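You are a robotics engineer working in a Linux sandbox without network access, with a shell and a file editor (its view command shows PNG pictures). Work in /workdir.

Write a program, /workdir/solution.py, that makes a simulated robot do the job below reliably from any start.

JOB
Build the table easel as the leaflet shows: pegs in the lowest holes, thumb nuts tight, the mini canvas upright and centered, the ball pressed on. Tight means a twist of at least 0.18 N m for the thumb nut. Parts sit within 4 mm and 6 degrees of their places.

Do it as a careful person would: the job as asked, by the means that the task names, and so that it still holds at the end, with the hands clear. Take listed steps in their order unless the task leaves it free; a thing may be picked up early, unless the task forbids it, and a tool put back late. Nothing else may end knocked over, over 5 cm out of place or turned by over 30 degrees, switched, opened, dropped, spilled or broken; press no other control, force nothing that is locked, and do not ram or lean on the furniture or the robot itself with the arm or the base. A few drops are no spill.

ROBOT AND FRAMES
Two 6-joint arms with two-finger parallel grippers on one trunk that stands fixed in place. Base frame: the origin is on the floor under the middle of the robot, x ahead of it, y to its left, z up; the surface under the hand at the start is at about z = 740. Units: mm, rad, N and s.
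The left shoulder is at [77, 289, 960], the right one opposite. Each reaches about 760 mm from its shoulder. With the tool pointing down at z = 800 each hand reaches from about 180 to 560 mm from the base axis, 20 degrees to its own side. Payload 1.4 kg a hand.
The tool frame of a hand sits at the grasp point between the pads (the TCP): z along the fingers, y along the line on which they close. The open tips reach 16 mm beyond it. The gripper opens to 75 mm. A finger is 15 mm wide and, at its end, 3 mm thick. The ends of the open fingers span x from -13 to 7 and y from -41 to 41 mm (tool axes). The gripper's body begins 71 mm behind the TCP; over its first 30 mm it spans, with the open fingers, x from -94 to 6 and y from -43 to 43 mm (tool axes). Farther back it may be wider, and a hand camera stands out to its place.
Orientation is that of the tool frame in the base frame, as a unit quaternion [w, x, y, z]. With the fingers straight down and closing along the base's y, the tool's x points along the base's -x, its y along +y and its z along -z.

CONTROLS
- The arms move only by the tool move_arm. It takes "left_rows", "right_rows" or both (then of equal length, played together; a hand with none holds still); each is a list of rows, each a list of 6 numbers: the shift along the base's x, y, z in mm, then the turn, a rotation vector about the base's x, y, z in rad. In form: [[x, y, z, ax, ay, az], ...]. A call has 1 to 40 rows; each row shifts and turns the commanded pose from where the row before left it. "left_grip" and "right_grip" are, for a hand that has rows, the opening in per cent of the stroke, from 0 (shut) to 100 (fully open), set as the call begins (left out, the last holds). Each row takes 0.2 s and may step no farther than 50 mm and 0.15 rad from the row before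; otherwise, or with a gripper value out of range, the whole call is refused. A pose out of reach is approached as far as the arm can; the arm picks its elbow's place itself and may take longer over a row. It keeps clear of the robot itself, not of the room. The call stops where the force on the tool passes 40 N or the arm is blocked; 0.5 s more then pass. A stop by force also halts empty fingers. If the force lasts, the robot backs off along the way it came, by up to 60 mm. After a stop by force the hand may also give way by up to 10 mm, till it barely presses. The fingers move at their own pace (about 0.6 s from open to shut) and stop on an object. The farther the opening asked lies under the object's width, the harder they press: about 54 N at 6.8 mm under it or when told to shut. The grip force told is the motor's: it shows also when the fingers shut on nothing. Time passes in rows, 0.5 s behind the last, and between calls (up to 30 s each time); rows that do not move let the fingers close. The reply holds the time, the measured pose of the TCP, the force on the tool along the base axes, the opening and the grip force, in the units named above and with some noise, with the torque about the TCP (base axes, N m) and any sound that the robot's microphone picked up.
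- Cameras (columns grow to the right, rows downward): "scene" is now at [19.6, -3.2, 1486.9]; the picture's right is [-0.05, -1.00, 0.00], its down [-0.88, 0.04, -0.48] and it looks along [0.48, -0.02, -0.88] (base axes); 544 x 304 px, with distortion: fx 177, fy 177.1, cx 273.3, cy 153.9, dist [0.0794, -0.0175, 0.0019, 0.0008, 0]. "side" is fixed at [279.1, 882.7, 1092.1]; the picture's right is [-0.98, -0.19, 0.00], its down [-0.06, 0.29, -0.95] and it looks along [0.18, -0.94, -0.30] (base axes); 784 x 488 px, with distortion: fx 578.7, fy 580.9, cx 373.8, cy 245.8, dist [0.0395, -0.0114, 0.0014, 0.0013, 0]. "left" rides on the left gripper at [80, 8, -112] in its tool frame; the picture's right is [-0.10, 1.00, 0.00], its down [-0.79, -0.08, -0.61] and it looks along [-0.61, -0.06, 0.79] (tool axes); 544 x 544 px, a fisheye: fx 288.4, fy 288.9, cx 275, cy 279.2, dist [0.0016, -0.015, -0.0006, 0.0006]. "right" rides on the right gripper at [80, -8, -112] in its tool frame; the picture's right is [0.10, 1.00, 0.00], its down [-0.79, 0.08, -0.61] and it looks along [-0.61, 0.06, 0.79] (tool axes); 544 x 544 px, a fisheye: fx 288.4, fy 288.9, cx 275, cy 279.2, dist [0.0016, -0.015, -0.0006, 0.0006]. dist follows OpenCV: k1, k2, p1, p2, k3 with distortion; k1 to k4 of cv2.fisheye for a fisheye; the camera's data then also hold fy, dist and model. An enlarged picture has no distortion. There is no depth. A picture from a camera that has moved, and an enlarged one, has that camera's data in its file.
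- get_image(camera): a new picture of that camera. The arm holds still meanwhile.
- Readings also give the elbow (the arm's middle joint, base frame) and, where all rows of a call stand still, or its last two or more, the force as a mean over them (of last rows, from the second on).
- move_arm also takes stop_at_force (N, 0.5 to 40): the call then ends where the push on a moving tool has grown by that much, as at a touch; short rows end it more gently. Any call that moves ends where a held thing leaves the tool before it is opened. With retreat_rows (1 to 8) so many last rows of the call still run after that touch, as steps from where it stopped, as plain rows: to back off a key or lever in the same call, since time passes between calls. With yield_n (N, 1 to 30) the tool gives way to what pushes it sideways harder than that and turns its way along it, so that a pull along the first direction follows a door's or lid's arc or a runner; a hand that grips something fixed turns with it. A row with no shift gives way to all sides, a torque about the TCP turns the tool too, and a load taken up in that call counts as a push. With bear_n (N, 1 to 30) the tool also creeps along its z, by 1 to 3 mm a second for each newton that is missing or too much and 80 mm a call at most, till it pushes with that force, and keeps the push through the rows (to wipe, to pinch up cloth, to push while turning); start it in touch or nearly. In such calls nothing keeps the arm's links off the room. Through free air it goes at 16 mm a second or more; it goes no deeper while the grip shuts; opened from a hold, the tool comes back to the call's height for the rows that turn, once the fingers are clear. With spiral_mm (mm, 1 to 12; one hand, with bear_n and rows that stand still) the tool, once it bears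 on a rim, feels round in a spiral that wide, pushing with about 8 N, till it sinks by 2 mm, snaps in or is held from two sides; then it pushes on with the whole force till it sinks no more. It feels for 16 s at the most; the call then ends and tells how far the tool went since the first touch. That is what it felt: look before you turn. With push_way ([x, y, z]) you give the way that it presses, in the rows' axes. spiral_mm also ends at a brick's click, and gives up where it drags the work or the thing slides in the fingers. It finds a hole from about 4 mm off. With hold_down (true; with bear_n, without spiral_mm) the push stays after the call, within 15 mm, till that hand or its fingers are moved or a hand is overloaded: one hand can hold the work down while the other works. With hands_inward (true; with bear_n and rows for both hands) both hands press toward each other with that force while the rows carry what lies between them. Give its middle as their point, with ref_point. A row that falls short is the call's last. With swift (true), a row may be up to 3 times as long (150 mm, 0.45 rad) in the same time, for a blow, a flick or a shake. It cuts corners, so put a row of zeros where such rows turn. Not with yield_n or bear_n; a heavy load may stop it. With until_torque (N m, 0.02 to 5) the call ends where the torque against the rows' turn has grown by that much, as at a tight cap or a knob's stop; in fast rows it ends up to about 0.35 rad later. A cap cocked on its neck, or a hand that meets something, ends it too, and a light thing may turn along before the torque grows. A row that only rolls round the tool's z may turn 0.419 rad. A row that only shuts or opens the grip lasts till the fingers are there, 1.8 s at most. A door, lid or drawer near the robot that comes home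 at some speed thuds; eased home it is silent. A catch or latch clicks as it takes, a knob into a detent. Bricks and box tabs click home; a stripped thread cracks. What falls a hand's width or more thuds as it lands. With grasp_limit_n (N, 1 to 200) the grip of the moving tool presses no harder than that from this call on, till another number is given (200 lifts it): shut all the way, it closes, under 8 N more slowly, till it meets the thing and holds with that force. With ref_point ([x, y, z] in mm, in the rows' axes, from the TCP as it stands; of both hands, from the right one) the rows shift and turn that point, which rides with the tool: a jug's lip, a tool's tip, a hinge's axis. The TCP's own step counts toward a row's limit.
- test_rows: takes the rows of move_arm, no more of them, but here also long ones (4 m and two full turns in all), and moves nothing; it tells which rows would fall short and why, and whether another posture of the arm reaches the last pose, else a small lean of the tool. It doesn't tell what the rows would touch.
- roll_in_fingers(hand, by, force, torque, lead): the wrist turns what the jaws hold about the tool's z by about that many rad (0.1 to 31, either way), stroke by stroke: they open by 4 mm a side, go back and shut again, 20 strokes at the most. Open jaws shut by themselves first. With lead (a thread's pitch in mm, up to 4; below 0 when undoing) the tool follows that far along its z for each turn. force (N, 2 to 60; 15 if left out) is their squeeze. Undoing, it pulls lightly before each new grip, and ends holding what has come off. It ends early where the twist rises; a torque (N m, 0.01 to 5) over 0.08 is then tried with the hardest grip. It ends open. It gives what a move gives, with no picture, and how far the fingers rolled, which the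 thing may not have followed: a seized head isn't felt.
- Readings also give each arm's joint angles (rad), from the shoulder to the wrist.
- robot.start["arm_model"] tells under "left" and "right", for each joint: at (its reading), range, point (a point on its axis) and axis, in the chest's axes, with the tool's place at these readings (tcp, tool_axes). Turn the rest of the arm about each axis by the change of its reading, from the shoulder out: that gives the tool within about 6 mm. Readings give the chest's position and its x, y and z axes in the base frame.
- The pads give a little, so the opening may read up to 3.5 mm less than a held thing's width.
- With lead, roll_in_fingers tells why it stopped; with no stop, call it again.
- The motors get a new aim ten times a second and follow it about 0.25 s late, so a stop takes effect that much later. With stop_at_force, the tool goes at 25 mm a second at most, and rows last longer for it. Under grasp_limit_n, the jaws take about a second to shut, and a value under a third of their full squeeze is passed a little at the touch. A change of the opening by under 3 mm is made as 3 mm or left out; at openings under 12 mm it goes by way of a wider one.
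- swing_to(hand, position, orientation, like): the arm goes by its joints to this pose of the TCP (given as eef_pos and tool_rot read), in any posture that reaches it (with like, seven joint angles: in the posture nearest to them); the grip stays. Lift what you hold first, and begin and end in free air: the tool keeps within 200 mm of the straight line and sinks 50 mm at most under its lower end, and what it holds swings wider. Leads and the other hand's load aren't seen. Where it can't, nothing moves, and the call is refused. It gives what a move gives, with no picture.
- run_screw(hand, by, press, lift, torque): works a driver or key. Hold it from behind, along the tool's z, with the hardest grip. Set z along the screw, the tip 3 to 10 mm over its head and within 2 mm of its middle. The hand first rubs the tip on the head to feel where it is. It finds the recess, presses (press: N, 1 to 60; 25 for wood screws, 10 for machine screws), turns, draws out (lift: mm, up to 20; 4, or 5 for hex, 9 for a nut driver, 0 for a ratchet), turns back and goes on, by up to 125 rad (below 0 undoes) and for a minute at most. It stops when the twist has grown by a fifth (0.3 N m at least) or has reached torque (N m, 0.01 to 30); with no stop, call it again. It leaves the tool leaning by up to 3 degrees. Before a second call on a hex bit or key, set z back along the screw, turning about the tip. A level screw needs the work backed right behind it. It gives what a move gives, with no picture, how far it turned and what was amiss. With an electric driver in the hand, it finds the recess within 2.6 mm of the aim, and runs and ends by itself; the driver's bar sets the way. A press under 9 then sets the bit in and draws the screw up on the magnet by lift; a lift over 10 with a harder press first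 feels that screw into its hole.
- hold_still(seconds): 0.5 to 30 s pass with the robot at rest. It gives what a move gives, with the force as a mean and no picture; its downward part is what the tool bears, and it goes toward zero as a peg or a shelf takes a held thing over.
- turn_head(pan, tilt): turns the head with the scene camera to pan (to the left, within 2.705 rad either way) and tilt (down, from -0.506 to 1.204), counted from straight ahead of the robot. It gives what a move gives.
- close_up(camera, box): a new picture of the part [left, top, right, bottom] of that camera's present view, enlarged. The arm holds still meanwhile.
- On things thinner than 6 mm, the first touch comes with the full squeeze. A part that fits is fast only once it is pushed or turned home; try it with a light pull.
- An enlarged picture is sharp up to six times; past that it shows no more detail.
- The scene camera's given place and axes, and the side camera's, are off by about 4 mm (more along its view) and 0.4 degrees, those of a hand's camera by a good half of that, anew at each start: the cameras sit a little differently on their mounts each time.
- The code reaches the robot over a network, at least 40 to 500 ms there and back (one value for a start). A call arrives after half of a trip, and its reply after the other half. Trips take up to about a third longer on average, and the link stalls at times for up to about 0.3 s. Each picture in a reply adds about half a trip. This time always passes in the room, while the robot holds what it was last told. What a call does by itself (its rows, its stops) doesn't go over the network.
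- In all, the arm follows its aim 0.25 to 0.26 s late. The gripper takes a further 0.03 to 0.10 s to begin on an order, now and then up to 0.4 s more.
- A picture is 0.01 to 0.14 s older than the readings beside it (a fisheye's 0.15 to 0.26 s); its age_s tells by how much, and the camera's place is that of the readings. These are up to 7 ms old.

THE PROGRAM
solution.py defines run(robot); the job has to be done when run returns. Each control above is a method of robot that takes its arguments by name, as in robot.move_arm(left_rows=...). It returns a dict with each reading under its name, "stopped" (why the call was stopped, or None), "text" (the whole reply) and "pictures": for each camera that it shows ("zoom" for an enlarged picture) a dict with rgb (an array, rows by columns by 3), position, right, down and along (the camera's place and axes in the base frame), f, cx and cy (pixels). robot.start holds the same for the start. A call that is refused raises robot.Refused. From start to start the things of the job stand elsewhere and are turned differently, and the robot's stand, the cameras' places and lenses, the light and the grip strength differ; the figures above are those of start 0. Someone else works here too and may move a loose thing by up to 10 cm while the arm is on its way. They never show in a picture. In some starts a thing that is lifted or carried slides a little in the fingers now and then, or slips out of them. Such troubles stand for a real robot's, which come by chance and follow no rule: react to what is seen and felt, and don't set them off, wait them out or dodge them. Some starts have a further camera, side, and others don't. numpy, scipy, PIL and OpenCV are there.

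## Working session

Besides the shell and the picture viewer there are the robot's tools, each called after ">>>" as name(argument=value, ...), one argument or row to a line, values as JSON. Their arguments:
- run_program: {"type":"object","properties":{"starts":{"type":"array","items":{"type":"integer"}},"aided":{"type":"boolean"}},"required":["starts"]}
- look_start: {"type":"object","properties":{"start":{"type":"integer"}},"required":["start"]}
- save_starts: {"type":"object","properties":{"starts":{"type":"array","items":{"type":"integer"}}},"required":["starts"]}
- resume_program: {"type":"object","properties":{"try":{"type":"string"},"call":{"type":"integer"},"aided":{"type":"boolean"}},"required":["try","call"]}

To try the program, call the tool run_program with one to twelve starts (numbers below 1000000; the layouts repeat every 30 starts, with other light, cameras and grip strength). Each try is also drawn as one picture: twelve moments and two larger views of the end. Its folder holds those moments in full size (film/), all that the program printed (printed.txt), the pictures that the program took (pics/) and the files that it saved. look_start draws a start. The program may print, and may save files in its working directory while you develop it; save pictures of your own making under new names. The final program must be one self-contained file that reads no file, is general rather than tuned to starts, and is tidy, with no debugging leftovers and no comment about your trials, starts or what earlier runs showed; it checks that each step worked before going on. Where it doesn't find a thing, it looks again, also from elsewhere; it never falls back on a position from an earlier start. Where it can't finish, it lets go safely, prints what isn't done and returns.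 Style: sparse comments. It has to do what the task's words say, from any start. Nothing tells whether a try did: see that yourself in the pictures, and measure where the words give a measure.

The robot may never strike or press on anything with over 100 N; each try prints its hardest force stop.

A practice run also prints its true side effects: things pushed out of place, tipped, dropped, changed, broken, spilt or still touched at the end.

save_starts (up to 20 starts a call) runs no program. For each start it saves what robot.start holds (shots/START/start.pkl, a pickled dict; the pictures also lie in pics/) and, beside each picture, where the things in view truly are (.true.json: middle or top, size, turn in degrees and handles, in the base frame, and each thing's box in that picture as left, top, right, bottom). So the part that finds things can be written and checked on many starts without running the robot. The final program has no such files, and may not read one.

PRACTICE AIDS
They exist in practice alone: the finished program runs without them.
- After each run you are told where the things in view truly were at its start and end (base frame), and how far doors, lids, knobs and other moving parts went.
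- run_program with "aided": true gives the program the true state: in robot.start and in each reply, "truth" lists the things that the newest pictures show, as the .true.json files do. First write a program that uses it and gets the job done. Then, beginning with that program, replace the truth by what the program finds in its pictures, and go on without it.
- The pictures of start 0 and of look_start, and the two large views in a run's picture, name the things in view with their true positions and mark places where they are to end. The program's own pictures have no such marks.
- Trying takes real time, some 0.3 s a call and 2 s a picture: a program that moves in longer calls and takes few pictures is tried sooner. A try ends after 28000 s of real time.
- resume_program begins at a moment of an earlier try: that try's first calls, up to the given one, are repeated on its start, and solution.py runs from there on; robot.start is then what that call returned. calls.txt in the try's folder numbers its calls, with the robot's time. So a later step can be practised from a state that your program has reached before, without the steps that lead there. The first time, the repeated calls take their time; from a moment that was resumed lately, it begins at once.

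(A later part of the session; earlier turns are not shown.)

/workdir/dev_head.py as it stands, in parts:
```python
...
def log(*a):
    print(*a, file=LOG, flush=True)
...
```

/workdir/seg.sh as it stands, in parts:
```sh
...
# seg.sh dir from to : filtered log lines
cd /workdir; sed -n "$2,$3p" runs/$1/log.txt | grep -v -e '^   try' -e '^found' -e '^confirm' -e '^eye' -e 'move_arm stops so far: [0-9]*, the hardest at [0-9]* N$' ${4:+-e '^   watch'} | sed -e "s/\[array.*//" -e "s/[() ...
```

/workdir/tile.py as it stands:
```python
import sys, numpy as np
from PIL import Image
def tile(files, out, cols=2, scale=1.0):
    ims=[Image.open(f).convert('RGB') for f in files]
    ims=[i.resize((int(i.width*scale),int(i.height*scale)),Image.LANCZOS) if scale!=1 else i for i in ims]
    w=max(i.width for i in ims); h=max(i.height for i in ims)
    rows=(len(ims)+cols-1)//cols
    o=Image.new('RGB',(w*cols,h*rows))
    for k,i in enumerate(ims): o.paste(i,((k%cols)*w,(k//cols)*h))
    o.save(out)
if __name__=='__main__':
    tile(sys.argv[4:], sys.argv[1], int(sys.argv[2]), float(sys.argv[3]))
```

```bash
cd /workdir; python tile.py tmp/a.png 2 0.7 runs/066_start118/w031.jpg runs/066_start118/w032.jpg runs/066_start118/w034.jpg runs/066_start118/w035.jpg; cat src/m_site.py; cat src/f_fit.py
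```

```text
# ---------------------------------------------------------------- choosing where the easel is built

STAGING = 2.0
YARD = Shape(GREY).box((-125, 125), (-107, 107), (0, 60)).done()


def built_before(seat, T):
    """Stand-ins for the easel on a base at T as it is when the seat's turn comes."""
    return [Node(T, shape=SHAPES["base"])] + [Node(T @ BEAM @ s.poses[0], shape=SHAPES[s.kind])
                                              for s in SEATS[:SEATS.index(seat)]]


class Planner(Fastener):
    def menu(self, seat):
        """Runs of tool poses (base's axes) that seat a part clear of the easel, their openings, and costs by arm."""
        thing, on_table = self.of_kind(seat.kind)[-seat.side], shift(0, 0, TABLE)
        coming, shut, width, dislike = grips_for(thing, seat.kind == "canvas")
        taking = np.array([self.pick_costs(a, thing, coming, opening(coming, shut, width), dislike) for a in self.arms])
        if seat.kind != "canvas":
            taking = np.minimum(taking, dislike + STAGING)
        runs, grip, which = seat.runs(shut, width)
        runs, gaps, cost = BEAM @ runs, np.minimum(75, width[grip] + 10), np.full((2, len(runs)), NEVER)
        for row, values in zip(cost, taking):
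            np.minimum.at(row, which, values[:, None] + 0 * which)
        keep = np.flatnonzero((cost.min(0) < NEVER) & (runs[:, 0, 2, 2] < 0.3))
        keep = keep[np.argsort(cost.min(0)[keep] + self.rng.uniform(0, 2, len(keep)))[:600]]
        for gap in np.unique(gaps[keep]):
            k = keep[gaps[keep] == gap]
            clear = hand_gaps((on_table @ runs[k]).reshape(-1, 4, 4), gap, built_before(seat, on_table), 5)
            cost[:, k] += strain(clear.reshape(len(k), -1).min(1), 7, 1)
        keep = keep[cost.min(0)[keep] < NEVER][:220]
        return runs[keep], gaps[keep], cost[:, keep]

    def movables(self):
        return [t for t in self.things if t.kind in GRIPS and t.kind not in ("base", "canvas") and t.parent is None]

    def far_parts(self, bodies, cost):
        """The far parts that cost more than that to take from among the bodies."""
        return [t for t in self.movables() if self.distance(middle(t)) > 560 and self.taking_cost(t, bodies) > cost]

    def clear(self, area):
        for thing in self.movables():
            if part_gaps(thing.kind, thing.world()[None], [area], False)[0] < 0:
                self.clear_away(thing)

    def hemmed_in(self, thing):
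        """Whether the easel, once it has grown, would keep the hands from a part."""
        seat = [s for s in SEATS if s.kind == thing.kind][-1]
        later = self.taking_cost(thing, [t for t in self.things if t.kind != "base"] + built_before(seat, self.site))
        return later > 8 and later > self.taking_cost(thing) + 4

    def sites(self):
        """Poses of the base from which every part can be seated, and their costs."""
        grid = [(x, y, a) for x in np.arange(self.edge + 100, 560, 20) for y in np.arange(-200, 241, 25)
                for a in np.arange(24) * 15 * DEG]
        T = np.array([shift(x, y, TABLE) @ turn(EZ, a) for x, y, a in grid] + [self.base().world()])
        T = T[apply(T, CLOUDS["base"])[..., 0].min(1) > self.edge + 3]
        fixed = [t for t in self.things if t.kind in ("holder", "block", "canvas")] + self.fixtures
        cost = strain(part_gaps("base", T, fixed + [self.lane()], False), 40, 10)
        for thing in self.far_parts(self.things, 12):
            inward = unit(min((self.shoulders() - middle(thing)) * (1, 1, 0), key=norm))
            track = [Node(moved(thing.world(), s * inward), shape=thing.shape) for s in (50, 100, 150)]
            cost += np.minimum(8, strain(part_gaps("base", T, track, False), 40, 10))
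        for thing in self.movables():
            own = apply(np.linalg.inv(T), apply(thing.world(), CLOUDS[thing.kind][::3]))
            cost += 1.2 * (np.abs(own[..., :2]) < YARD.high[:2]).all(2).any(1)
        menus = {seat: self.menu(seat) for seat in SEATS}
        for seat in sorted(SEATS, key=lambda s: len(menus[s][0])):
            T, cost = T[cost < NEVER], cost[cost < NEVER]
            runs, _, extra = menus[seat]
            for k in batches(len(T), 100):
                ends = T[k, None, None] @ runs[:, [0, -1]]
                by_arm = [self.reach_cost(a, ends) + e for a, e in zip(self.arms, extra)]
                cost[k] += np.min(by_arm, (0, 2), initial=NEVER)
        best = np.argsort(cost)[:40]
        T, cost = T[best], cost[best]
        for i in np.flatnonzero(cost < NEVER):
            for seat, (runs, gaps, extra) in menus.items():
                free, hindered = [], []
                for arm, e in zip(self.arms, extra):
                    plain = self.reach_cost(arm, T[i] @ runs) + e
                    k = np.argsort(plain)[:12]
                    poses = (T[i] @ runs[k]).reshape(-1, 4, 4)
                    limbs = Space(arm, None, built_before(seat, T[i]) + fixed, 0).limbs(arm.joints(poses)[0]) + 4
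                    clear = np.minimum(limbs, hand_gaps(poses, gaps[k].max(), fixed + [PLATFORM], NEVER))
                    free.append(plain.min())
                    hindered.append((plain[k] + strain(clear.reshape(len(k), -1).min(1), 20, 4)).min())
                cost[i] += min(hindered) - min(free)
        return T[cost < NEVER], cost[cost < NEVER]

    def carry(self, thing, plan):
        if plan is None:
            raise Trouble(f"the {thing.kind} can't be moved")
        self.pick(thing, plan)
        self.put_down(plan.arm, plan.goal)

    def bring_near(self):
        """Drags in the parts that are too far away to be gripped, and tells whether there were any."""
        for count in range(6):
            plans = [(self.drag_plan(t), t) for t in self.far_parts([self.base()], 22)]
            plan, thing = min(plans, key=lambda p: p[0].cost, default=(None, None))
            if not plans or plan.cost >= NEVER:
                break
            self.drag(thing, plan)
            self.survey()
        return count > 0

    def clear_away(self, thing):
        spots, crowding = self.spots(thing)
        near = norm(apply(spots, [thing.shape.centre])[:, 0, :2] - self.site[:2, 3], axis=1)
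        cost = crowding + np.maximum(0, 260 - near) / 50
        best = np.argsort(cost)[:60]
        self.carry(thing, self.transfer_plan(thing, spots[best], cost[best]))

    def make_site(self):
        """Clears the place chosen for the easel, sets the base down there and leaves every part within reach."""
        if self.site is None:
            T, cost = self.sites()
            if not len(T):
                raise Trouble("there is no place to build the easel")
            self.site = T[np.argmin(cost - 1.5 * np.isclose(T, self.base().world()).all((1, 2)))]
            self.reserved = [Node(self.site, shape=YARD), self.lane()]
            log("SITE", self.site[:3, 3], yaw_of(self.site) / DEG, cost.min())
        self.clear(self.reserved[0])
        self.free_parts()
        self.move_base()
        self.bring_near()
        self.free_parts()

    def free_parts(self):
        for thing in self.movables():
            if self.hemmed_in(thing):
                log("HEMMED", thing.kind)
                self.clear_away(thing)

    def move_base(self):
        base = self.base()
        for _ in range(4):
            d = gap_between(base.world(), self.site)
            if norm(d[:2]) < 14 and abs(d[5]) < 6 * DEG:
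                return
            plan = self.transfer_plan(base, self.site[None], np.zeros(1))
            log("BASE", plan and (plan.arm.hand, plan.cost))
            if plan is None or plan.cost > 12:
                spots = np.array([moved(self.site @ turn(EZ, a * 20 * DEG), (x, y, 0)) for a in range(18)
                                  for x in (0, 40) for y in (-60, 0, 60)])
                spots = spots[apply(spots, CLOUDS["base"])[..., 0].min(1) > self.edge]
                cost = strain(part_gaps("base", spots, [t for t in self.things if t is not base], False), 25, 8)
                halfway = self.transfer_plan(base, spots, cost + np.abs(gap_between(spots, self.site)[:, 5]))
                log("HALFWAY", halfway and (halfway.arm.hand, halfway.cost))
                plan = halfway if plan is None or halfway and halfway.cost + 5 < plan.cost else plan
            self.carry(base, plan)
            self.look_at(plan.arm, base, 10)
        raise Trouble("the base can't be brought to its place")


# ---------------------------------------------------------------- fitting shapes to pictures

class Node:
    """A frame hung on a parent. play (6 x k) spans its uncertain shift and turn about `pivot`, in its own axes."""

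    def __init__(self, T, parent=None, shape=None, play=None, pivot=None):
        self.T, self.parent, self.shape = np.array(T, float), parent, shape
        self.loosen(play, pivot)

    def loosen(self, play=None, pivot=None):
        play = np.zeros(6) if play is None else np.asarray(play, float)
        if play.ndim == 1:
            play = np.diag(play * MM_DEG)[:, play > 0]
        self.play, self.pivot = play, np.zeros(3) if pivot is None else np.asarray(pivot, float)
        self.x = np.zeros(play.shape[1])
        return self

    def start_at(self, T):
        """Moves the node as near to the local pose T as its play allows."""
        D = inv(self.T) @ T
        d = np.r_[apply(D, self.pivot) - self.pivot, rotvec(D[:3, :3])]
        self.x = np.clip(np.linalg.lstsq(self.play / MM_DEG[:, None], d / MM_DEG, rcond=None)[0], -3, 3)

    def local(self):
        if not self.x.size:
            return self.T
        d = self.play @ self.x
        R = rot(d[3:])
        return self.T @ pose(d[:3] + self.pivot - R @ self.pivot, R)

    def world(self):
        return self.local() if self.parent is None else self.parent.world() @ self.local()

    def ancestry(self):
        return [self] + ([] if self.parent is None else self.parent.ancestry())

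    def put(self, T, parent=None, play=None):
        self.T, self.parent = np.array(T, float), parent
        return self.loosen(play, None if self.shape is None else self.shape.centre)


def first_hit(bodies, C, rays):
    """What rays from the camera C meet first: distance, normal (camera axes) and tint."""
    dist, normal, tint = np.full(len(rays), np.inf), np.zeros((len(rays), 3)), np.full(len(rays), GREY)
    for body in bodies:
        M = inv(body.world()) @ C
        own = rays @ M[:3, :3].T
        to = body.shape.centre - M[:3, 3]
        k = np.flatnonzero(to @ to - np.maximum(own @ to, 0) ** 2 < body.shape.radius ** 2)
        if k.size:
            d, n, t = body.shape.cast(M[:3, 3], own[k])
            closer = d < dist[k]
            k = k[closer]
            dist[k], normal[k], tint[k] = d[closer], n[closer] @ M[:3, :3], t[closer]
    return dist, normal, tint


class Trace:
    """Points on the visible edges of one body in one view, and the picture's edges near each of them."""

    def __init__(self, view, body, bodies, reach, most=420):
        self.view, self.body, self.hung_on = view, body, body.ancestry() + view.node.ancestry()
        shape, C = body.shape, view.node.world()
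        M = inv(C) @ body.world()
        a, b = shape.verts[shape.edges[:, 0]], shape.verts[shape.edges[:, 1]]
        to_eye = inv(M)[:3, 3] - (a + b) / 2
        to_eye /= norm(to_eye, axis=1, keepdims=True)
        facing = np.einsum("ijk,ik->ij", shape.sides, to_eye)
        fronts = (facing > 0).sum(1)
        live = np.where(shape.kinds == SHARP, fronts > 0, fronts == 1)
        e = np.flatnonzero(np.where(shape.kinds >= RIM, facing[:, 0] > 0.15, live))
        steps = np.maximum(1, (norm(b[e] - a[e], axis=1) / 0.5).astype(int))
        part = (np.arange(steps.sum()) - np.repeat(np.cumsum(steps) - steps, steps) + 0.5) / np.repeat(steps, steps)
        e, steps = np.repeat(e, steps), np.repeat(steps, steps)
        P = a[e] + (b[e] - a[e]) * part[:, None]
        Pc = apply(M, P)
        uv = view.pixels(Pc)
        along = view.pixels(apply(M, P + (b[e] - a[e]) / steps[:, None])) - uv
        length = norm(along, axis=1)
        ok = (Pc[:, 2] > 0.35 * norm(Pc, axis=1)) & (uv > 4).all(1) & (uv < (view.w - 5, view.h - 5)).all(1)
        run = np.cumsum(length * ok)
        self.pace = max(2.5, run[-1] / most) if run.size else 2.5
        k = np.flatnonzero(np.diff(np.floor(run / self.pace), prepend=0) > 0)
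        e, P, Pc, uv = e[k], P[k], Pc[k], uv[k]
        along = along[k] / length[k, None]
        across = along[:, ::-1] * (-1, 1)

        depth = norm(Pc, axis=1)
        rays = np.vstack([Pc / depth[:, None], view.rays(uv - 1.2 * across), view.rays(uv + 1.2 * across)])
        dist, normal, tint = (v.reshape(3, len(P), *v.shape[1:]) for v in first_hit(bodies, C, rays))
        rim = shape.kinds[e] >= RIM
        self.colour = CHROMA[tint[2]] - CHROMA[tint[1]]
        self.shade = (tint[1] == BLACK) * 1.0 - (tint[2] == BLACK)
        inward = view.pixels(apply(M, P + 0.1 * shape.sides[e, 1])) - uv
        self.shade[rim] = -(np.sign((inward * across).sum(1)) * np.where(shape.kinds[e] == SEAM, 3, 1))[rim]
        self.colour[rim] = 0
        crease = (normal[1] * normal[2]).sum(1) < 0.85
        step = np.abs(np.minimum(dist[1], 1e4) - np.minimum(dist[2], 1e4)) > 6 + 8 * depth / view.f[0]
        self.worth = np.where(rim | (tint[1] != tint[2]), 1.0, np.where(crease, 0.6, 0.3 * step))
        self.worth[(shape.kinds[e] == SEAM) & (view.f[0] / depth < 1.5)] = 0
        clear = (dist[0] > depth - 0.8) & (np.minimum(dist[1], dist[2]) > depth - 3 - 10 * depth / view.f[0])
        k = np.flatnonzero(clear & (self.worth > 0))
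        self.edge, self.P, self.uv, self.across = e[k], P[k], uv[k], across[k]
        self.colour, self.shade, self.worth = self.colour[k], self.shade[k], self.worth[k]
        self.scale, self.curved = view.f[0] / depth[k], shape.kinds[e[k]] == ROUND
        self.at, self.score = np.zeros((len(k), 5)), np.zeros((len(k), 5))
        if k.size:
            self._search(along[k], reach)

    def _search(self, along, reach):
        s = np.arange(-2 * int(reach + 4), 2 * int(reach + 4) + 1) * 0.5
        path = self.uv[:, None] + s[None, :, None] * self.across[:, None]
        rgb = sum(cv2.remap(self.view.smooth, (path + t * along[:, None]).astype(np.float32), None, cv2.INTER_LINEAR,
                            borderMode=cv2.BORDER_REPLICATE) for t in (-1.3, 0, 1.3)) / 3
        slope = norm(ndimage.gaussian_filter1d(rgb, 1.5, axis=1, order=1), axis=2)
        total = rgb.sum(2) + 24
        chroma = np.stack([rgb[..., 0] - rgb[..., 2], rgb[..., 0] - rgb[..., 1]], -1) / total[..., None]
        d_light = np.log(np.roll(total, -3, 1) / np.roll(total, 3, 1))
        d_chroma = np.roll(chroma, -4, 1) - np.roll(chroma, 4, 1)
        size = (self.colour ** 2).sum(1)[:, None]
        match = (d_chroma * self.colour[:, None]).sum(2) / np.maximum(size, 1e-6)
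        plain = np.where(self.shade[:, None] == 0, np.abs(d_light) / 0.2, d_light * self.shade[:, None] / 0.3)
        plain = np.clip(plain, 0, 1)
        score = np.where(size > 0.02, np.clip(2.0 * match, 0, 1) * 0.85 + 0.15 * plain * (match > -0.1), 0.8 * plain)
        score = np.maximum(score, 0.75 * plain * self.curved[:, None])
        left, right = np.roll(slope, 1, 1), np.roll(slope, -1, 1)
        peak = (slope > left) & (slope >= right) & (slope > 0.7) & (np.abs(s) <= reach)
        score = score * peak * np.sqrt(slope / ndimage.maximum_filter1d(slope + 1e-6, 9, axis=1))
        best = np.argsort(-score * (1 - 0.3 * np.abs(s) / reach), axis=1)[:, :5]
        fine = s + 0.25 * (left - right) / np.minimum(left - 2 * slope + right, -1e-6)
        self.at, self.score = np.take_along_axis(fine, best, 1), np.take_along_axis(score, best, 1)

    def tally(self, longest=np.inf):
        """How much of the edges, up to some length, was found and how much was expected."""
        ends = self.body.shape.verts[self.body.shape.edges[self.edge]]
        counts = (norm(ends[:, 0] - ends[:, 1], axis=1) < longest) & (self.body.shape.kinds[self.edge] != SEAM)
        w = self.worth ** 2 * self.pace * counts
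        return np.array([w @ np.minimum(self.hit / 0.6, 1), w.sum()])

    def offsets(self):
        M = inv(self.view.node.world()) @ self.body.world()
        return ((self.view.pixels(apply(M, self.P)) - self.uv) * self.across).sum(1)


class Fit:
    """Moves the loose nodes until the targets' edges lie on the edges in the views."""

    def __init__(self, views, targets, others=(), reach=6.0, rounds=3):
        bodies = list(targets) + [b for b in others if b not in targets]
        chained = [n for b in list(targets) + [v.node for v in views] for n in b.ancestry()]
        self.nodes = [n for n in dict.fromkeys(chained) if n.x.size]
        self.cuts = np.cumsum([0] + [n.x.size for n in self.nodes])
        self.cov = np.eye(self.cuts[-1])
        for i in range(rounds):
            self.traces = []
            for v in views:
                for b in targets:
                    far = norm(apply(b.world(), b.shape.centre) - v.node.world()[:3, 3])
                    span = float(np.clip(reach * 0.35 ** i * v.f[0] / far, 3, 60))
                    t = Trace(v, b, bodies, span)
                    t.span = span
                    if len(t.P):
                        self.traces.append(t)
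            if self.traces:
                self._solve(i == 0)

    def _put(self, x):
        for n, a, b in zip(self.nodes, self.cuts, self.cuts[1:]):
            n.x = x[a:b].copy()

    def _solve(self, wide):
        def stack(f):
            return np.concatenate([f(t) for t in self.traces])

        x0 = np.concatenate([np.zeros(0)] + [n.x for n in self.nodes])
        at, score, worth = stack(lambda t: t.at), stack(lambda t: t.score), stack(lambda t: t.worth)
        span = stack(lambda t: np.full(len(t.P), t.span))
        floor = stack(lambda t: np.maximum(0.6, 0.14 * t.scale))
        weight = worth * stack(lambda t: np.minimum(1.0, t.pace / t.scale / 3) * 0.5)
        J = np.zeros((len(at), len(x0)))
        for node, first in zip(self.nodes, self.cuts):
            for i in range(node.x.size):
                node.x[i] += 1e-3
                J[:, first + i] = stack(lambda t: t.offsets() * 1e3 if node in t.hung_on else np.zeros(len(t.P)))
                node.x[i] -= 1e-3

        def agreement(d, sigma):
            r = at - (J @ d)[:, None]
            return r, score * np.exp(-0.5 * (r / sigma[:, None]) ** 2)

        def settle(d, spreads):
            H = np.eye(len(x0))
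            for spread in spreads:
                sigma = np.maximum(span * spread, floor)
                r, p = agreement(d, sigma)
                p = p / (p.sum(1, keepdims=True) + 0.15) * (weight / sigma ** 2)[:, None]
                H = (J.T * p.sum(1)) @ J + np.eye(len(x0))
                d = d + np.linalg.solve(H, J.T @ (p * r).sum(1) - x0 - d)
            merit = 2 * weight @ agreement(d, 1.5 * floor)[1].max(1, initial=0) - 0.5 * (x0 + d) @ (x0 + d)
            return merit, d, H

        tries = [settle(np.zeros(len(x0)), np.geomspace(top, 0.02, 14)) for top in (0.6, 0.3, 0.12)]
        if wide and len(x0):
            rng = np.random.default_rng(0)
            seeds = rng.normal(size=(200, len(x0))) * rng.uniform(0.3, 1.5, (200, 1))
            seeds /= np.maximum(1, np.sqrt(((seeds @ J.T / span) ** 2).mean(1)) / 0.6)[:, None]
            rank = [weight @ agreement(d, np.maximum(0.15 * span, floor))[1].max(1) for d in seeds]
            tries += [settle(d, np.geomspace(0.2, 0.02, 12)) for d in (-x0, *seeds[np.argsort(rank)[-8:]])]
        _, d, H = max(tries, key=lambda t: t[0])
        self._put(x0 + d)
        self.cov = np.linalg.inv(H)
        hit, i = agreement(d, 1.8 * floor)[1].max(1, initial=0), 0
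        for t in self.traces:
            t.hit, i = hit[i:i + len(t.P)], i + len(t.P)

    def tally(self, body, longest=np.inf):
        return sum((t.tally(longest) for t in self.traces if t.body is body), np.zeros(2))

    def quality(self, body, longest=np.inf):
        found, expected = self.tally(body, longest)
        return found / (expected + 8)

    def support(self, body):
        """The share of a body's edges that were found in the view that agrees least."""
        return min((np.divide(*t.tally() + 15) for t in self.traces if t.body is body), default=0)

    def likeness(self, body):
        """A quality that gives holes and ends more say, to tell a part from its mirror image."""
        return self.quality(body) + 0.5 * self.quality(body, 26)

    def own_cov(self, node):
        a = self.cuts[self.nodes.index(node)]
        return self.cov[a:a + node.x.size, a:a + node.x.size]

    def keep(self, node):
        """Makes the fitted pose, and what is left of its uncertainty, the node's new starting point."""
        play = node.play @ np.linalg.cholesky(self.own_cov(node))
        node.T = node.local()
        node.loosen(play, node.pivot)
```

View /workdir/tmp/a.png

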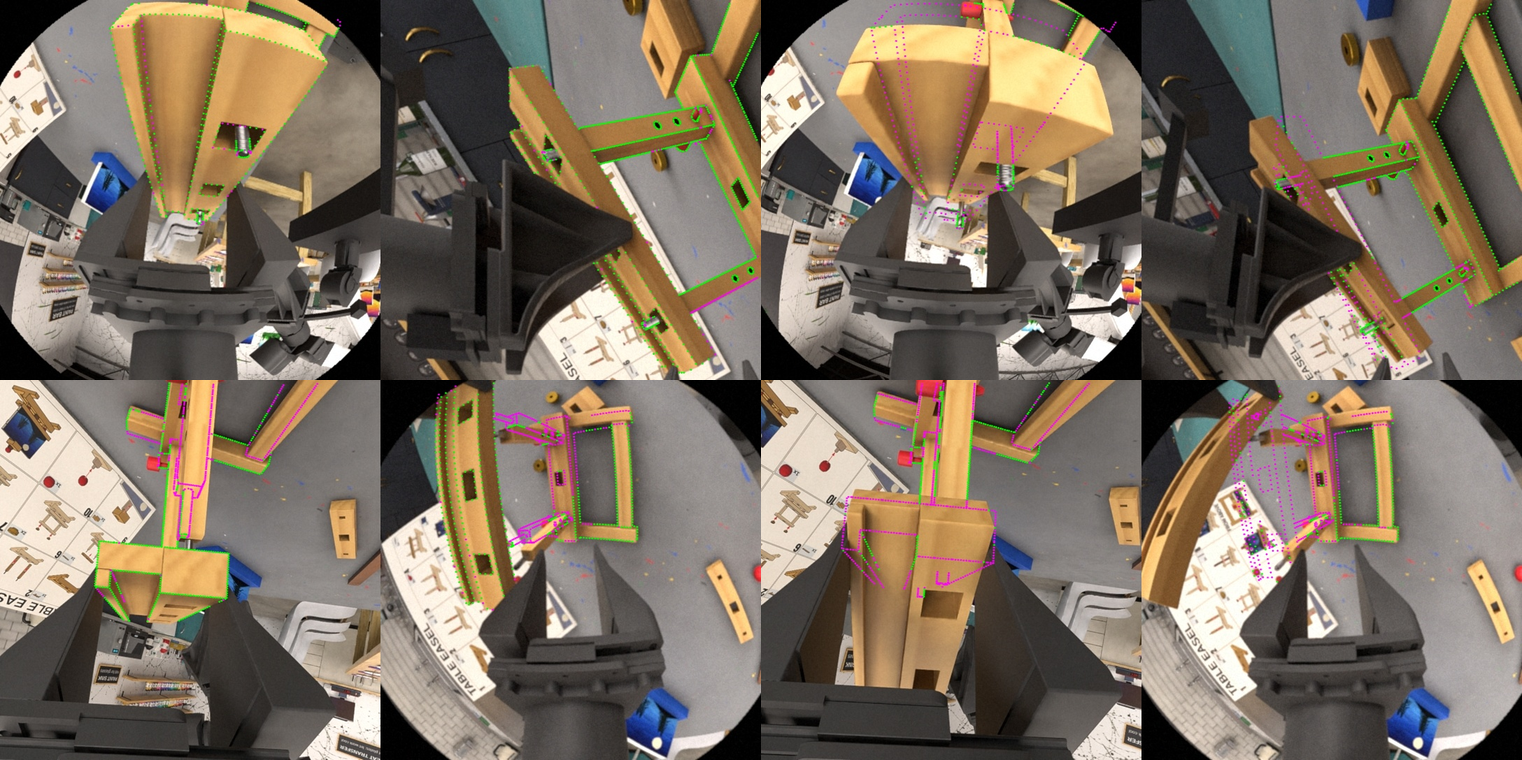

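```bash
cd /workdir; cat > t_tmp.py <<'E'
import glob,re,numpy as np
rows=[]
for f in sorted(glob.glob('runs/0[56]*_*/log.txt')):
    L=open(f).read().split('\n')
    seq=[]
    for i,l in enumerate(L):
        if l.startswith(' sight') and 'at 99.4' in l:
            v=np.array(l[l.index('[')+1:l.index(']')].split(),float)
            seq.append(v)
            if v[2]<101: rows.append((f,v))
    s=[v for v in seq if v[2]<101]
    if len(s)>1 or (s and s[0][2]+70*abs(s[0][4])*np.pi/180>97): print(f,[ (v[2],v[4]) for v in s][:8])
v=np.array([r[1] for r in rows])
print(len(v), np.percentile(v[:,2],[5,25,50,75,95]), np.percentile(abs(v[:,4]),[5,25,50,75,95]))
E
python t_tmp.py | sed 's/np.float64//g'; grep -c JAM runs/0[56]*/log.txt | grep -v ":0" | wc -l; grep -h -B1 JAM runs/0[56]*/log.txt | grep sight | awk '{print}' | cut -c1-110 | sort -t't' -k3 | head -70; grep SOCKET_X src/e_parts.py | head -3
```

```text
runs/052_start61/log.txt [((100.17), (1.08)), ((99.96), (2.04)), ((100.96), (0.2)), ((99.73), (2.29)), ((92.34), (-0.74))]
runs/052_start67/log.txt [((99.97), (0.22)), ((97.66), (0.14)), ((93.39), (0.01))]
runs/052_start71/log.txt [((100.42), (-1.72)), ((100.6), (0.19)), ((95.59), (-0.13))]
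runs/052_start73/log.txt [((97.03), (0.42))]
runs/061_start114/log.txt [((98.0), (0.13)), ((94.67), (0.79))]
runs/061_start118/log.txt [((97.11), (-0.1))]
runs/061_start83/log.txt [((97.65), (-0.44)), ((94.12), (-0.14))]
runs/062_start145/log.txt [((99.65), (-0.32)), ((95.48), (0.06))]
runs/062_start146/log.txt [((97.64), (0.32)), ((94.71), (-0.24))]
runs/062_start147/log.txt [((100.94), (-0.63)), ((96.73), (0.11))]
runs/062_start148/log.txt [((100.06), (0.49)), ((94.72), (0.47))]
runs/063_start151/log.txt [((100.62), (-0.05)), ((97.14), (0.01))]
runs/063_start153/log.txt [((97.77), (0.15)), ((93.98), (-0.26))]
runs/063_start155/log.txt [((99.68), (-0.19)), ((100.49), (-0.34)), ((96.76), (0.08))]
runs/063_start157/log.txt [((100.46), (-0.05)), ((94.81), (0.05))]
runs/066_start118/log.txt [((99.74), (0.32)), ((97.36), (2.07)), ((98.67), (0.84)), ((97.97), (0.61)), ((96.18), (-0.76)), ((99.72), (0.58)), ((94.53), (0.19))]
runs/066_start152/log.txt [((100.31), (0.19)), ((95.29), (0.38))]
runs/066_start158/log.txt [((100.84), (-0.21)), ((95.96), (0.08))]
runs/066_start172/log.txt [((100.29), (-0.31)), ((95.78), (0.53))]
runs/066_start181/log.txt [((100.99), (0.76)), ((96.44), (-4.26))]
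78 [ 93.3855  95.2975  96.32    99.405  100.653 ] [0.0185 0.085  0.19   0.415  1.768 ]
44
 sight [-0.68 -1.09  1.83 -0.41 -0.08  0.06] at 10 [ 0.   -0.18  2.67]
 sight [-1.75 -1.74 -0.65 -0.22 -0.94 -0.98] at 10 [ 0.   0.7 -0.5]
 sight [-0.54 -0.22  1.54 -0.03  0.27  0.08] at 10 [ 0.  -0.2  1. ]
 sight [-0.65  0.24  1.29 -0.43  0.38 -0.24] at 10 [ 0.  -0.3  3.2]
 sight [-0.39  0.55  1.28 -0.45 -0.06  0.36] at 10 [ 0.03 -1.34  8.91]
 sight [-2.14 -1.81  0.66 -0.15  2.08  0.02] at 10 [ 0.07  2.35 -0.67]
 sight [ 0.81 -0.02  2.83 -0.1   0.3  -0.53] at 10 [ 0.07 -0.05  8.46]
 sight [ 1.29 -0.59  2.37 -0.29 -1.57  0.04] at 10 [ 0.11 -3.    8.61]
 sight [-1.47 -1.67 -1.8  -0.06  0.06  0.01] at 10 [ 0.15  0.35 -0.1 ]
 sight [-2.69 -2.06 -1.19 -0.55  1.15 -0.57] at 10 [ 0.31  4.11 -0.91]
 sight [ 0.23  0.55  1.52 -0.72  0.57 -0.23] at 10 [ 0.41 -0.49  9.37]
 sight [-2.18 -1.65 -1.35  0.27  1.89 -0.86] at 10 [ 0.49  4.39 -0.57]
 sight [ 0.89 -0.12  1.71 -0.87 -0.45  1.56] at 10 [ 0.5  0.3 -0.3]
 sight [-2.08 -1.87 -1.48 -0.04  0.06 -0.38] at 10 [ 0.51  3.84 -0.95]
 sight [-1.86 -1.66 -1.44 -0.27 -0.21 -0.04] at 10 [ 0.6   2.01 -0.58]
 sight [-1.36 -2.23 -1.22 -0.21 -0.23 -0.2 ] at 10 [ 0.8  2.7 -2.3]
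 sight [-0.66 -0.11  1.2   0.81  1.12  0.81] at 10 [ 0.9 -1.9  3.8]
 sight [-1.69 -1.67  2.35  0.7   0.67  0.36] at 10 [ 0.95  1.52 -0.59]
 sight [-0.84 -2.39 -0.11  1.76 -1.24 -0.03] at 10 [ 1.   4.1 -1.2]
 sight [-0.22 -1.3   2.56  0.07  0.11 -0.57] at 10 [ 1.02 -0.98 -0.23]
 sight [ 0.15 -1.03  1.8  -0.64  0.44  0.56] at 10 [ 1.28 -0.49 -0.99]
 sight [ 0.02 -2.37  0.23 -0.77  1.29 -0.15] at 10 [ 1.3  0.1 -1. ]
 sight [-2.1  -0.76  3.17 -0.95  0.64  0.01] at 10 [ 1.36 -1.33  0.02]
 sight [ 0.69 -0.35  2.2   0.15 -0.93 -0.12] at 10 [ 1.38 -0.16  5.01]
 sight [-2.01 -1.88 -1.8   0.14 -0.01  0.84] at 10 [ 1.45  4.27 -0.52]
 sight [-1.11 -1.52 -2.31 -0.47  1.19 -0.85] at 10 [ 1.47  4.91 -0.77]
 sight [ 1.44 -0.76  1.99 -0.35 -0.02  0.05] at 10 [ 1.5 -1.4  5.3]
 sight [-1.6  -1.75 -1.39  0.12  0.15 -0.35] at 10 [ 1.7  5.5 -0.4]
 sight [ 0.33 -0.68  1.63 -0.8  -0.45  0.29] at 10 [ 1.8  -0.01  0.47]
 sight [-2.42 -1.7   1.04 -0.22  0.14  0.51] at 10 [ 1.91  3.17 -0.44]
 sight [-1.44 -1.53  2.62  0.62  0.58  0.39] at 10 [ 1.95  4.48 -1.15]
 sight [-0.46 -1.28  2.29 -0.58  0.02 -0.22] at 10 [ 1.95 -1.53 -0.52]
 sight [-2.14 -1.76 -1.76 -0.09 -0.35  0.51] at 10 [ 2.19  4.94 -0.01]
 sight [-1.5  -1.57 -1.92  0.2  -0.95 -0.2 ] at 10 [ 2.2  4.1 -0.2]
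 sight [0.02 0.49 1.85 0.24 0.08 0.02] at 10 [ 2.5 -2.8  5.5]
 sight [-0.14  0.02  1.83  0.73  0.26  0.67] at 10 [ 2.8 -2.6  1.7]
 sight [-0.31 -1.01  1.65 -0.53 -0.85  0.08] at 10 [-0.01  0.37  9.73]
 sight [ 0.49 -0.78  2.23  0.78 -0.05 -0.08] at 10 [-0.15 -0.86 13.51]
 sight [-0.58 -0.99  1.64 -0.24 -0.07  0.04] at 10 [-0.18  0.6   5.61]
 sight [-0.79 -0.06  1.42 -0.73  0.46 -0.31] at 10 [-0.19 -0.6   5.62]
 sight [-0.07  0.67  1.61  0.64 -0.06 -0.24] at 10 [-0.2  -0.2   4.88]
 sight [-0.91  0.06  1.35 -0.44  0.65 -0.54] at 10 [-0.2  -0.37  7.88]
 sight [-1.75 -0.45  2.28 -0.49  0.2  -0.42] at 10 [-0.2  2.  10.3]
 sight [-0.19 -2.77  0.74  2.54 -0.21  1.14] at 10 [-0.23  2.11  1.23]
 sight [-3.53 -0.56  2.66  0.39  0.76  0.48] at 10 [-0.24  0.71  2.66]
 sight [ 0.15 -1.01  1.72 -0.64  0.38  0.65] at 10 [-0.24 -0.67  1.83]
 sight [-1.22 -0.51  3.13  0.07  1.14  0.31] at 10 [-0.26  0.21  3.79]
 sight [ 0.01 -0.18  2.69 -0.24  0.02  0.62] at 10 [-0.3  1.1  2.6]
 sight [-0.54 -0.87  2.99 -0.26  0.26  0.04] at 10 [-0.3  2.   2. ]
 sight [-2.08 -1.73 -0.89  0.12 -1.93 -0.56] at 10 [-0.3  3.5 -1.6]
 sight [ 0.04 -0.99  1.53 -0.02  0.15  0.36] at 10 [-0.4 -0.4  2.6]
 sight [-0.6  -1.41  1.91 -0.95 -0.05 -0.73] at 10 [-0.42  2.07  4.67]
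 sight [-1.98 -1.93 -0.97  0.34  0.46  0.74] at 10 [-0.42 -2.   -0.1 ]
 sight [ 0.86 -0.91  1.6  -0.33 -1.67  0.17] at 10 [-0.46  0.05  8.22]
 sight [-0.16 -1.19  2.21  0.25  0.08 -0.42] at 10 [-0.47  0.45  2.05]
 sight [ 1.03  0.09  1.51  0.29 -1.68 -0.54] at 10 [-0.5   0.95  3.04]
 sight [-0.52 -1.51 -2.29 -0.43  0.18 -0.24] at 10 [-0.5  0.9 -0.5]
 sight [-0.01  0.05  3.19 -0.74 -0.07 -0.16] at 10 [-0.5 -0.2  2.7]
 sight [ 0.47 -0.88  2.2   0.8   0.03 -0.18] at 10 [-0.53  0.29  6.97]
 sight [ 0.21 -0.85  1.55 -0.86 -0.19  0.25] at 10 [-0.58  1.01  2.15]
 sight [-0.82  0.56  2.68 -0.32  0.02 -0.22] at 10 [-0.62  1.14 12.82]
 sight [-0.04  0.71  1.67  0.74 -0.04 -0.23] at 10 [-0.69 -0.14  6.81]
 sight [ 0.26  0.13  1.42  0.64 -0.56 -0.63] at 10 [-0.7 -2.1  0.6]
 sight [-0.21 -0.81  1.94  0.5   0.25  0.64] at 10 [-0.72 -0.1   4.11]
 sight [-1.58 -1.72 -1.58 -0.52  0.65  0.67] at 10 [-0.78 -1.42  0.2 ]
 sight [-2.37 -0.94  3.38 -0.92  0.55 -0.28] at 10 [-0.85  0.93  2.26]
 sight [ 1.34 -0.74  1.64 -0.29 -1.84 -0.45] at 10 [-0.85 -3.24  8.07]
 sight [ 1.13 -0.21  1.74  0.13 -1.58 -0.57] at 10 [-0.89 -0.03  6.86]
 sight [-0.44 -1.01  1.69 -0.01 -0.07  0.02] at 10 [-0.9  0.7  2.4]
 sight [ 0.32 -0.57  1.49  0.41 -0.35 -0.07] at 10 [-1.01  4.72 10.54]
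SOCKET_X, SOCKET_DEPTH = 65.0, 24.0
        base.slot(8.25, 8.25, BEAM @ shift(k * SOCKET_X))
        ledge.slot(8.8, 8.8, shift(k * SOCKET_X, LEDGE_HOLES, 20))
```

```bash
cd /workdir; cat src/g_arm.py; cat src/j_bench.py
```

```text
# ---------------------------------------------------------------- an arm and the errors of its readings

# Shift and turn of the arm's foot and of its tool, joint offsets, and joint sag per N m.
ERROR_MEAN = np.r_[np.zeros(18), np.array([0, 0.03, 0.02, 0.33, 1.1, 0]) * DEG]
ERROR_SPREAD = np.r_[(12, 6, 6, 1, 1.5, 1.5) * MM_DEG, (1.3, 1.3, 1.3, 0.3, 0.3, 1) * MM_DEG,
                     np.array([1.3, 1, 0.7, 4.5, 1.3, 1.3, 0, 0.03, 0.04, 0.12, 0.25, 0]) * DEG]
SCATTER = np.diag(((0.6, 0.6, 0.6, 0.12, 0.12, 0.15) * MM_DEG) ** 2)
BACKLASH = 0.11 * DEG
LINK_WEIGHTS = np.array([14.4, 9.6, 4.6, 3.9, 6.9])
PARKED = np.array([-0.7, 0, 1.5, 1.4, 1.57, 0])
STILL = [0.0] * 6
OCTAHEDRON = np.vstack([np.eye(3), -np.eye(3)])


def weight_torques(hand, q):
    P, A, T = chain(hand, q)
    centres = np.concatenate([(P[..., 1:4, :] + P[..., 2:5, :]) / 2, P[..., 4:5, :], apply(T, [(-40, 0, -80)])], -2)
    carried = np.triu(np.ones((6, 5)), -1) * LINK_WEIGHTS
    lever = (carried @ centres - carried.sum(1)[:, None] * P) / 1000
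    return lever[..., 0] * A[..., 1] - lever[..., 1] * A[..., 0]


class Arm:
    """Moves one arm in true coordinates; its error model is learnt from what its camera sees."""

    def __init__(self, robot, hand):
        self.robot, self.hand = robot, hand
        self.slack, self.q_read = 0.0, np.delete(robot.start[hand + "_joint angles"], 2)
        self.tool, self.held = Node(np.eye(4)), None
        self.fingers, self.body = Node(np.eye(4), self.tool), Node(np.eye(4), self.tool, HAND_BODY)
        self.forget()
        self.take(robot.start)
        self.aim, self.aim_votes = self.read, 5
        self.full_view = View(robot.start["pictures"][hand])
        self.lens = Node(inv(self.read) @ self.full_view.T, self.tool, play=[2, 2, 3.3, 0.25, 0.25, 0.25])
        self.full_view.node = self.lens

    def forget(self):
        self.x, self.cov, self.sightings = np.zeros(24), np.eye(24), []
        self.foot, self.tip, self.offset, self.sag = self._unpack(self.x)
        self.bias, self.bias_at = np.zeros(6), np.zeros(6)
        self._locate()

    def _unpack(self, x):
        p, root = ERROR_MEAN + ERROR_SPREAD * x, shift(60, 300 * SIDE[self.hand], 960)
        return root @ pose(p[:3], rot(p[3:6])) @ inv(root), pose(p[6:9], rot(p[9:12])), p[12:18], p[18:]

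    def model(self, q_read, x):
        foot, tip, offset, sag = self._unpack(x)
        return foot @ chain(self.hand, q_read + offset + sag * weight_torques(self.hand, q_read))[2] @ tip

    def slopes(self, q_read):
        T = self.model(q_read, self.x)
        return np.stack([gap_between(T, self.model(q_read, self.x + 1e-3 * e)) * 1e3 for e in np.eye(24)], -1)

    def links(self, q):
        P, A, T = chain(self.hand, q)
        return apply(self.foot, P), A @ self.foot[:3, :3].T, self.foot @ T @ self.tip

    def joints(self, T):
        """True joint angles for true tool poses, and the room left to the limits."""
        return joints_for(self.hand, inv(self.foot) @ T @ inv(self.tip), self.offset, LEAST_BEND)

    def _bias(self, q):
        return self.bias * math.exp(-((q - self.bias_at) ** 2).sum() / 0.5)

    def _locate(self):
        self.q = self.q_read + self.offset + self.sag * weight_torques(self.hand, self.q_read)
        self.q[0] += self.slack
        self.T = stepped(self.links(self.q)[2], self._bias(self.q))
        self.tool.put(self.T)

    def take(self, reply):
        self.read = from_reading(reply[self.hand + "_eef_pos"], reply[self.hand + "_tool_rot"])
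        q, told = joints_for(self.hand, self.read)[0], np.delete(reply[self.hand + "_joint angles"], 2)
        q = q if np.abs(q - told).max() < 0.2 else told
        self.slack = float(np.clip(self.slack - (q[0] - self.q_read[0]), -BACKLASH, BACKLASH))
        self.q_read = q
        self._locate()
        self.gap = reply[self.hand + "_finger_gap"]
        self.stopped = reply["stopped"] or ("out of reach" if "out of reach" in reply["text"] else None)
        self.force = np.array(reply.get(self.hand + "_mean force", reply[self.hand + "_wrist_force"]))
        self.fingers.shape = finger_shape(self.gap)
        return reply

    def snap(self, points=None):
        """A picture from the hand, enlarged around the given points; the tool is left loose for fitting."""
        box = points is not None and self.full_view.box_around(apply(inv(self.lens.world()), points))
        if box:
            view = View(self.robot.close_up(camera=self.hand, box=box)["pictures"]["zoom"])
        else:
            view = View(self.robot.get_image(camera=self.hand)["pictures"][self.hand])
        view.node = self.lens
        self.loosen()
        return view

    def loosen(self):
        J, own = self.slopes(self._q_taut()), np.kron(np.eye(2), self.T[:3, :3].T)
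        self.tool.put(self.T, play=own @ np.linalg.cholesky(J @ self.cov @ J.T + 2 * SCATTER))

    def _q_taut(self):
        return self.q_read + self.slack * np.eye(6)[0]

    def learn(self, fit, lasting=True):
        """Takes over the tool pose found by a fit, and refines the error model with it."""
        T, tool = self.tool.world(), self.tool
        if lasting:
            inverse = np.linalg.inv(fit.own_cov(tool))
            spread = np.linalg.inv(inverse - 0.98 * np.eye(6))
            play = np.kron(np.eye(2), tool.T[:3, :3]) @ tool.play
            weight = np.linalg.inv(np.linalg.cholesky(play @ spread @ play.T + SCATTER))
            self.sightings.append((self._q_taut(), stepped(tool.T, play @ spread @ inverse @ tool.x), weight))
            self._refit()
        self.bias = np.zeros(6)
        self._locate()
        self.bias, self.bias_at = gap_between(self.T, T), self.q
        self._locate()

    def _refit(self):
        q, seen, weight = (np.array(v) for v in zip(*self.sightings))
        for _ in range(3):
            r = (weight @ gap_between(self.model(q, self.x), seen)[..., None])[..., 0]
            trust = 1 / np.sqrt(1 + (r ** 2).sum(1) / 30)
            trust[-1] = max(trust[-1], len(q) < 4)
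            J, r = (weight @ self.slopes(q) * trust[:, None, None]).reshape(-1, 24), (r * trust[:, None]).ravel()
            self.cov = np.linalg.inv(J.T @ J + np.eye(24))
            self.x = self.x + self.cov @ (J.T @ r - self.x)
        self.foot, self.tip, self.offset, self.sag = self._unpack(self.x)

    def _rows(self, qs):
        q_read = qs - self.offset - self.sag * weight_torques(self.hand, qs - self.offset)
        slack, last = self.slack, self.q[0]
        for q, row in zip(qs, q_read):
            slack, last = float(np.clip(slack - 2 * (q[0] - last), -BACKLASH, BACKLASH)), q[0]
            row[0] -= slack
        poses = np.concatenate([self.aim[None], chain(self.hand, q_read)[2]])
        rows = []
        for d in gap_between(poses[:-1], poses[1:]):
            n = int(max(norm(d[:3]) / 45, norm(d[3:]) / 0.14)) + 1
            rows += [list(d / n)] * n
        return rows

    def play(self, rows, gap=None, trust=0.15, pushing=None, **options):
        """Runs rows and tracks where the command brings the arm to rest.

        trust is the weight of the last reading, which tells nothing along a direction of pushing.
        """
        if gap is not None:
            options[self.hand + "_grip"] = float(np.clip(gap / 0.75, 0, 100))
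        for i in range(0, len(rows), 40):
            reply = self.take(self.robot.move_arm(**{self.hand + "_rows": rows[i:i + 40]}, **options))
            if self.stopped or "bear_n" in options:
                self.lose_aim()
                return reply
            for row in rows[i:i + 40]:
                self.aim = stepped(self.aim, np.array(row))
        if trust and np.any(rows):
            self.aim_votes += 1
            d = gap_between(self.aim, self.read)
            if pushing is not None:
                d[:3] -= (d[:3] @ pushing) * pushing
            self.aim = stepped(self.aim, d * max(trust, 1 / self.aim_votes))
        return reply

    def lose_aim(self):
        self.aim, self.aim_votes = self.read, 0

    def follow(self, corners, gap=None):
        qs, last = [], self.q
        for q in corners:
            n = int(np.abs(q - last).max() / 0.07) + 2
            ease = np.linspace(0, 1, n + 1)[1:]
            qs += [last + (q - last) * (0.5 * t + 0.5 * t * t * (3 - 2 * t)) for t in ease] + [q]
            last = q
        return self.play(self._rows(np.array(qs)) + [STILL], gap)

    def trace(self, poses, rest=2, wait=0, **options):
        """Moves through true tool poses, with rows of standing still before and after."""
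        poses = np.array([stepped(P, -self._bias(q)) for P, q in zip(poses, self.joints(poses)[0])])
        q = self.joints(poses)[0]
        if "stop_at_force" in options:
            # The straighter the elbow, the larger the force that the joints' friction passes for.
            friction = 4 / math.sin((q[:, 2].min() - FORE_BEND) / 2)
            options["stop_at_force"] = max(options["stop_at_force"], friction)
        return self.play([STILL] * wait + self._rows(q) + [STILL] * rest, **options)

    def slide(self, T, step=12.0, rest=2, **options):
        d = gap_between(self.T, T)
        return self.trace(line(self.T, T, int(max(norm(d[:3]), 300 * norm(d[3:])) / step) + 1)[1:], rest, **options)

    def set_gap(self, gap, **options):
        return self.play([STILL] * 4, gap, **options)


# ---------------------------------------------------------------- the workbench as the robot knows it

class Trouble(Exception):
    pass


def lying_play(T, across, angle):
    """Play of a thing that can only slide and spin on the table."""
    return np.kron(np.eye(2), T[:3, :3].T)[:, [0, 1, 5]] * (across, across, angle * DEG)


def new_thing(kind, T, across=3.0, angle=2.0):
    thing = Node(T, shape=SHAPES[kind]).put(T, play=lying_play(T, across, angle))
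    thing.kind, thing.doubted, thing.fallen, thing.taken_from = kind, False, False, T
    return thing


def middle(thing):
    return apply(thing.world(), thing.shape.centre)


class Bench:
    def __init__(self, robot):
        self.robot, self.things, self.fixtures, self.reserved, self.failed_grips = robot, [], [], [], []
        self.edge = self.ends = self.head = self.tiles = self.overview_views = self.holder_home = None
        self.arms = [Arm(robot, hand) for hand in SIDE]
        self.rng, self.dropped, self.aligned = np.random.default_rng(1), set(), False

    def of_kind(self, kind):
        return [t for t in self.things if t.kind == kind]

    def base(self):
        return self.of_kind("base")[0]

    def other(self, arm):
        return self.arms[1 - self.arms.index(arm)]

    def space(self, arm, gap=None):
        load = None if arm.held is None else (arm.held.kind, arm.held.local())
        return Space(arm, self.other(arm), self.things + self.fixtures, arm.gap if gap is None else gap, load)

    def go(self, arm, q, gap=None, margins=(25, 12, 5)):
        space = self.space(arm, None if gap is None else max(gap, arm.gap))
        for margin in margins:
            corners = space.route(q, margin)
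            if corners:
                arm.follow(corners, gap)
                if arm.stopped and (arm.stopped != "out of reach" or np.abs(arm.q - q).max() > 0.05):
                    raise Trouble(f"the {arm.hand} arm was stopped: {arm.stopped}")
                return
        raise Trouble(f"no free way for the {arm.hand} arm")

    def park(self, arm):
        if np.abs(arm.q - PARKED - arm.offset).max() > 0.1:
            self.go(arm, PARKED + arm.offset)

    def hands(self):
        return [part for arm in self.arms for part in (arm.fingers, arm.body)]

    def fit(self, views, targets, reach, rounds=3):
        return Fit(views, targets, self.things + self.hands(), reach, rounds)

    def in_sight(self, view, things):
        seen = apply(inv(view.node.world()), [middle(t) for t in things])
        return [t for t, p in zip(things, seen) if p[2] > 0.62 * norm(p) and norm(p) < 550]

    def aim_camera(self, arm):
        """Finds how the camera sits on its mount from where the fingers show."""
        view = arm.full_view
        for _ in range(3):
            fit = Fit([view], [arm.fingers], reach=11, rounds=4)
            if fit.quality(arm.fingers) > 0.7:
                fit.keep(arm.lens)
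                break
            arm.lens.x[:] = 0
            arm.follow([PARKED + self.rng.uniform(-0.4, 0.4) * np.eye(6)[5]])
            view = arm.snap()
            arm.tool.loosen()
        arm.lens.loosen()

    def viewpoints(self, arm, point, count, near, far, rise=1.0):
        """Random joint angles from which the hand's camera sees the point."""
        rng = self.rng
        away = np.c_[rng.normal(size=(count, 2)), np.full(count, rise)]
        away /= norm(away, axis=1, keepdims=True)
        angles = np.c_[np.arctan2(-away[:, 1], -away[:, 0]), np.arccos(-away[:, 2]), rng.uniform(0, 7, count)]
        aside = np.c_[-rng.uniform(0.25, 0.6, count), rng.uniform(-0.4, 0.4, count)]
        C = np.tile(np.eye(4), (count, 1, 1))
        C[:, :3, :3] = (Rotation.from_euler("ZYZ", angles) * Rotation.from_euler("XY", aside)).as_matrix()
        C[:, :3, 3] = point + away * rng.uniform(near, far, (count, 1))
        q, room = arm.joints(C @ inv(arm.lens.T))
        return q[room > 0.15]

    def calibrate(self, arm):
        """Learns the arm's errors by looking at the larger parts from the most telling postures."""
        marks = [t for t in self.things if t.kind in ("base", "ledge", "rail", "mast", "upright")]
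        good = bad = 0
        for _ in range(20):
            handy = min(marks, key=lambda t: self.rng.uniform(0, 250) - SIDE[arm.hand] * middle(t)[1])
            mark = self.base() if good < 5 else handy
            q = self.viewpoints(arm, middle(mark), 500, 220, 380)[:60]
            q = q[self.space(arm).gaps(q) >= FAR] if len(q) else q
            if not len(q):
                continue
            J = arm.slopes(q) / (np.sqrt(np.diag(SCATTER)))[:, None]
            gain = np.linalg.slogdet(np.eye(6) + J @ arm.cov @ np.swapaxes(J, 1, 2))[1]
            self.go(arm, q[np.argmax(gain - 0.6 * np.abs(q - arm.q).max(1))], margins=(FAR - 1, 30))
            view = arm.snap()
            doubt = 4 * math.sqrt(np.trace(arm.tool.play[:3] @ arm.tool.play[:3].T)) + 3
            self.fit([view], [mark], min(45, 1.5 * doubt), 2)
            seen = self.in_sight(view, self.things)
            fit = self.fit([view], seen, 7)
            log("calibrate", arm.hand, mark.kind, round(doubt, 1), [(t.kind, round(float(fit.quality(t)), 2)) for t in seen],
                arm.tool.play @ arm.tool.x / MM_DEG)
            if fit.quality(mark) > 0.6:
                for t in seen:
                    if t.x.size and fit.quality(t) > 0.6:
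                        fit.keep(t)
                arm.learn(fit)
                good += 1
            else:
                bad += 1
            for t in seen:
                t.x[:] = 0
            if good == 8 or bad == 3:
                break
        if good < 3 + bad:
            raise Trouble(f"the {arm.hand} hand's camera doesn't find the parts where the head saw them")
        self.park(arm)
```

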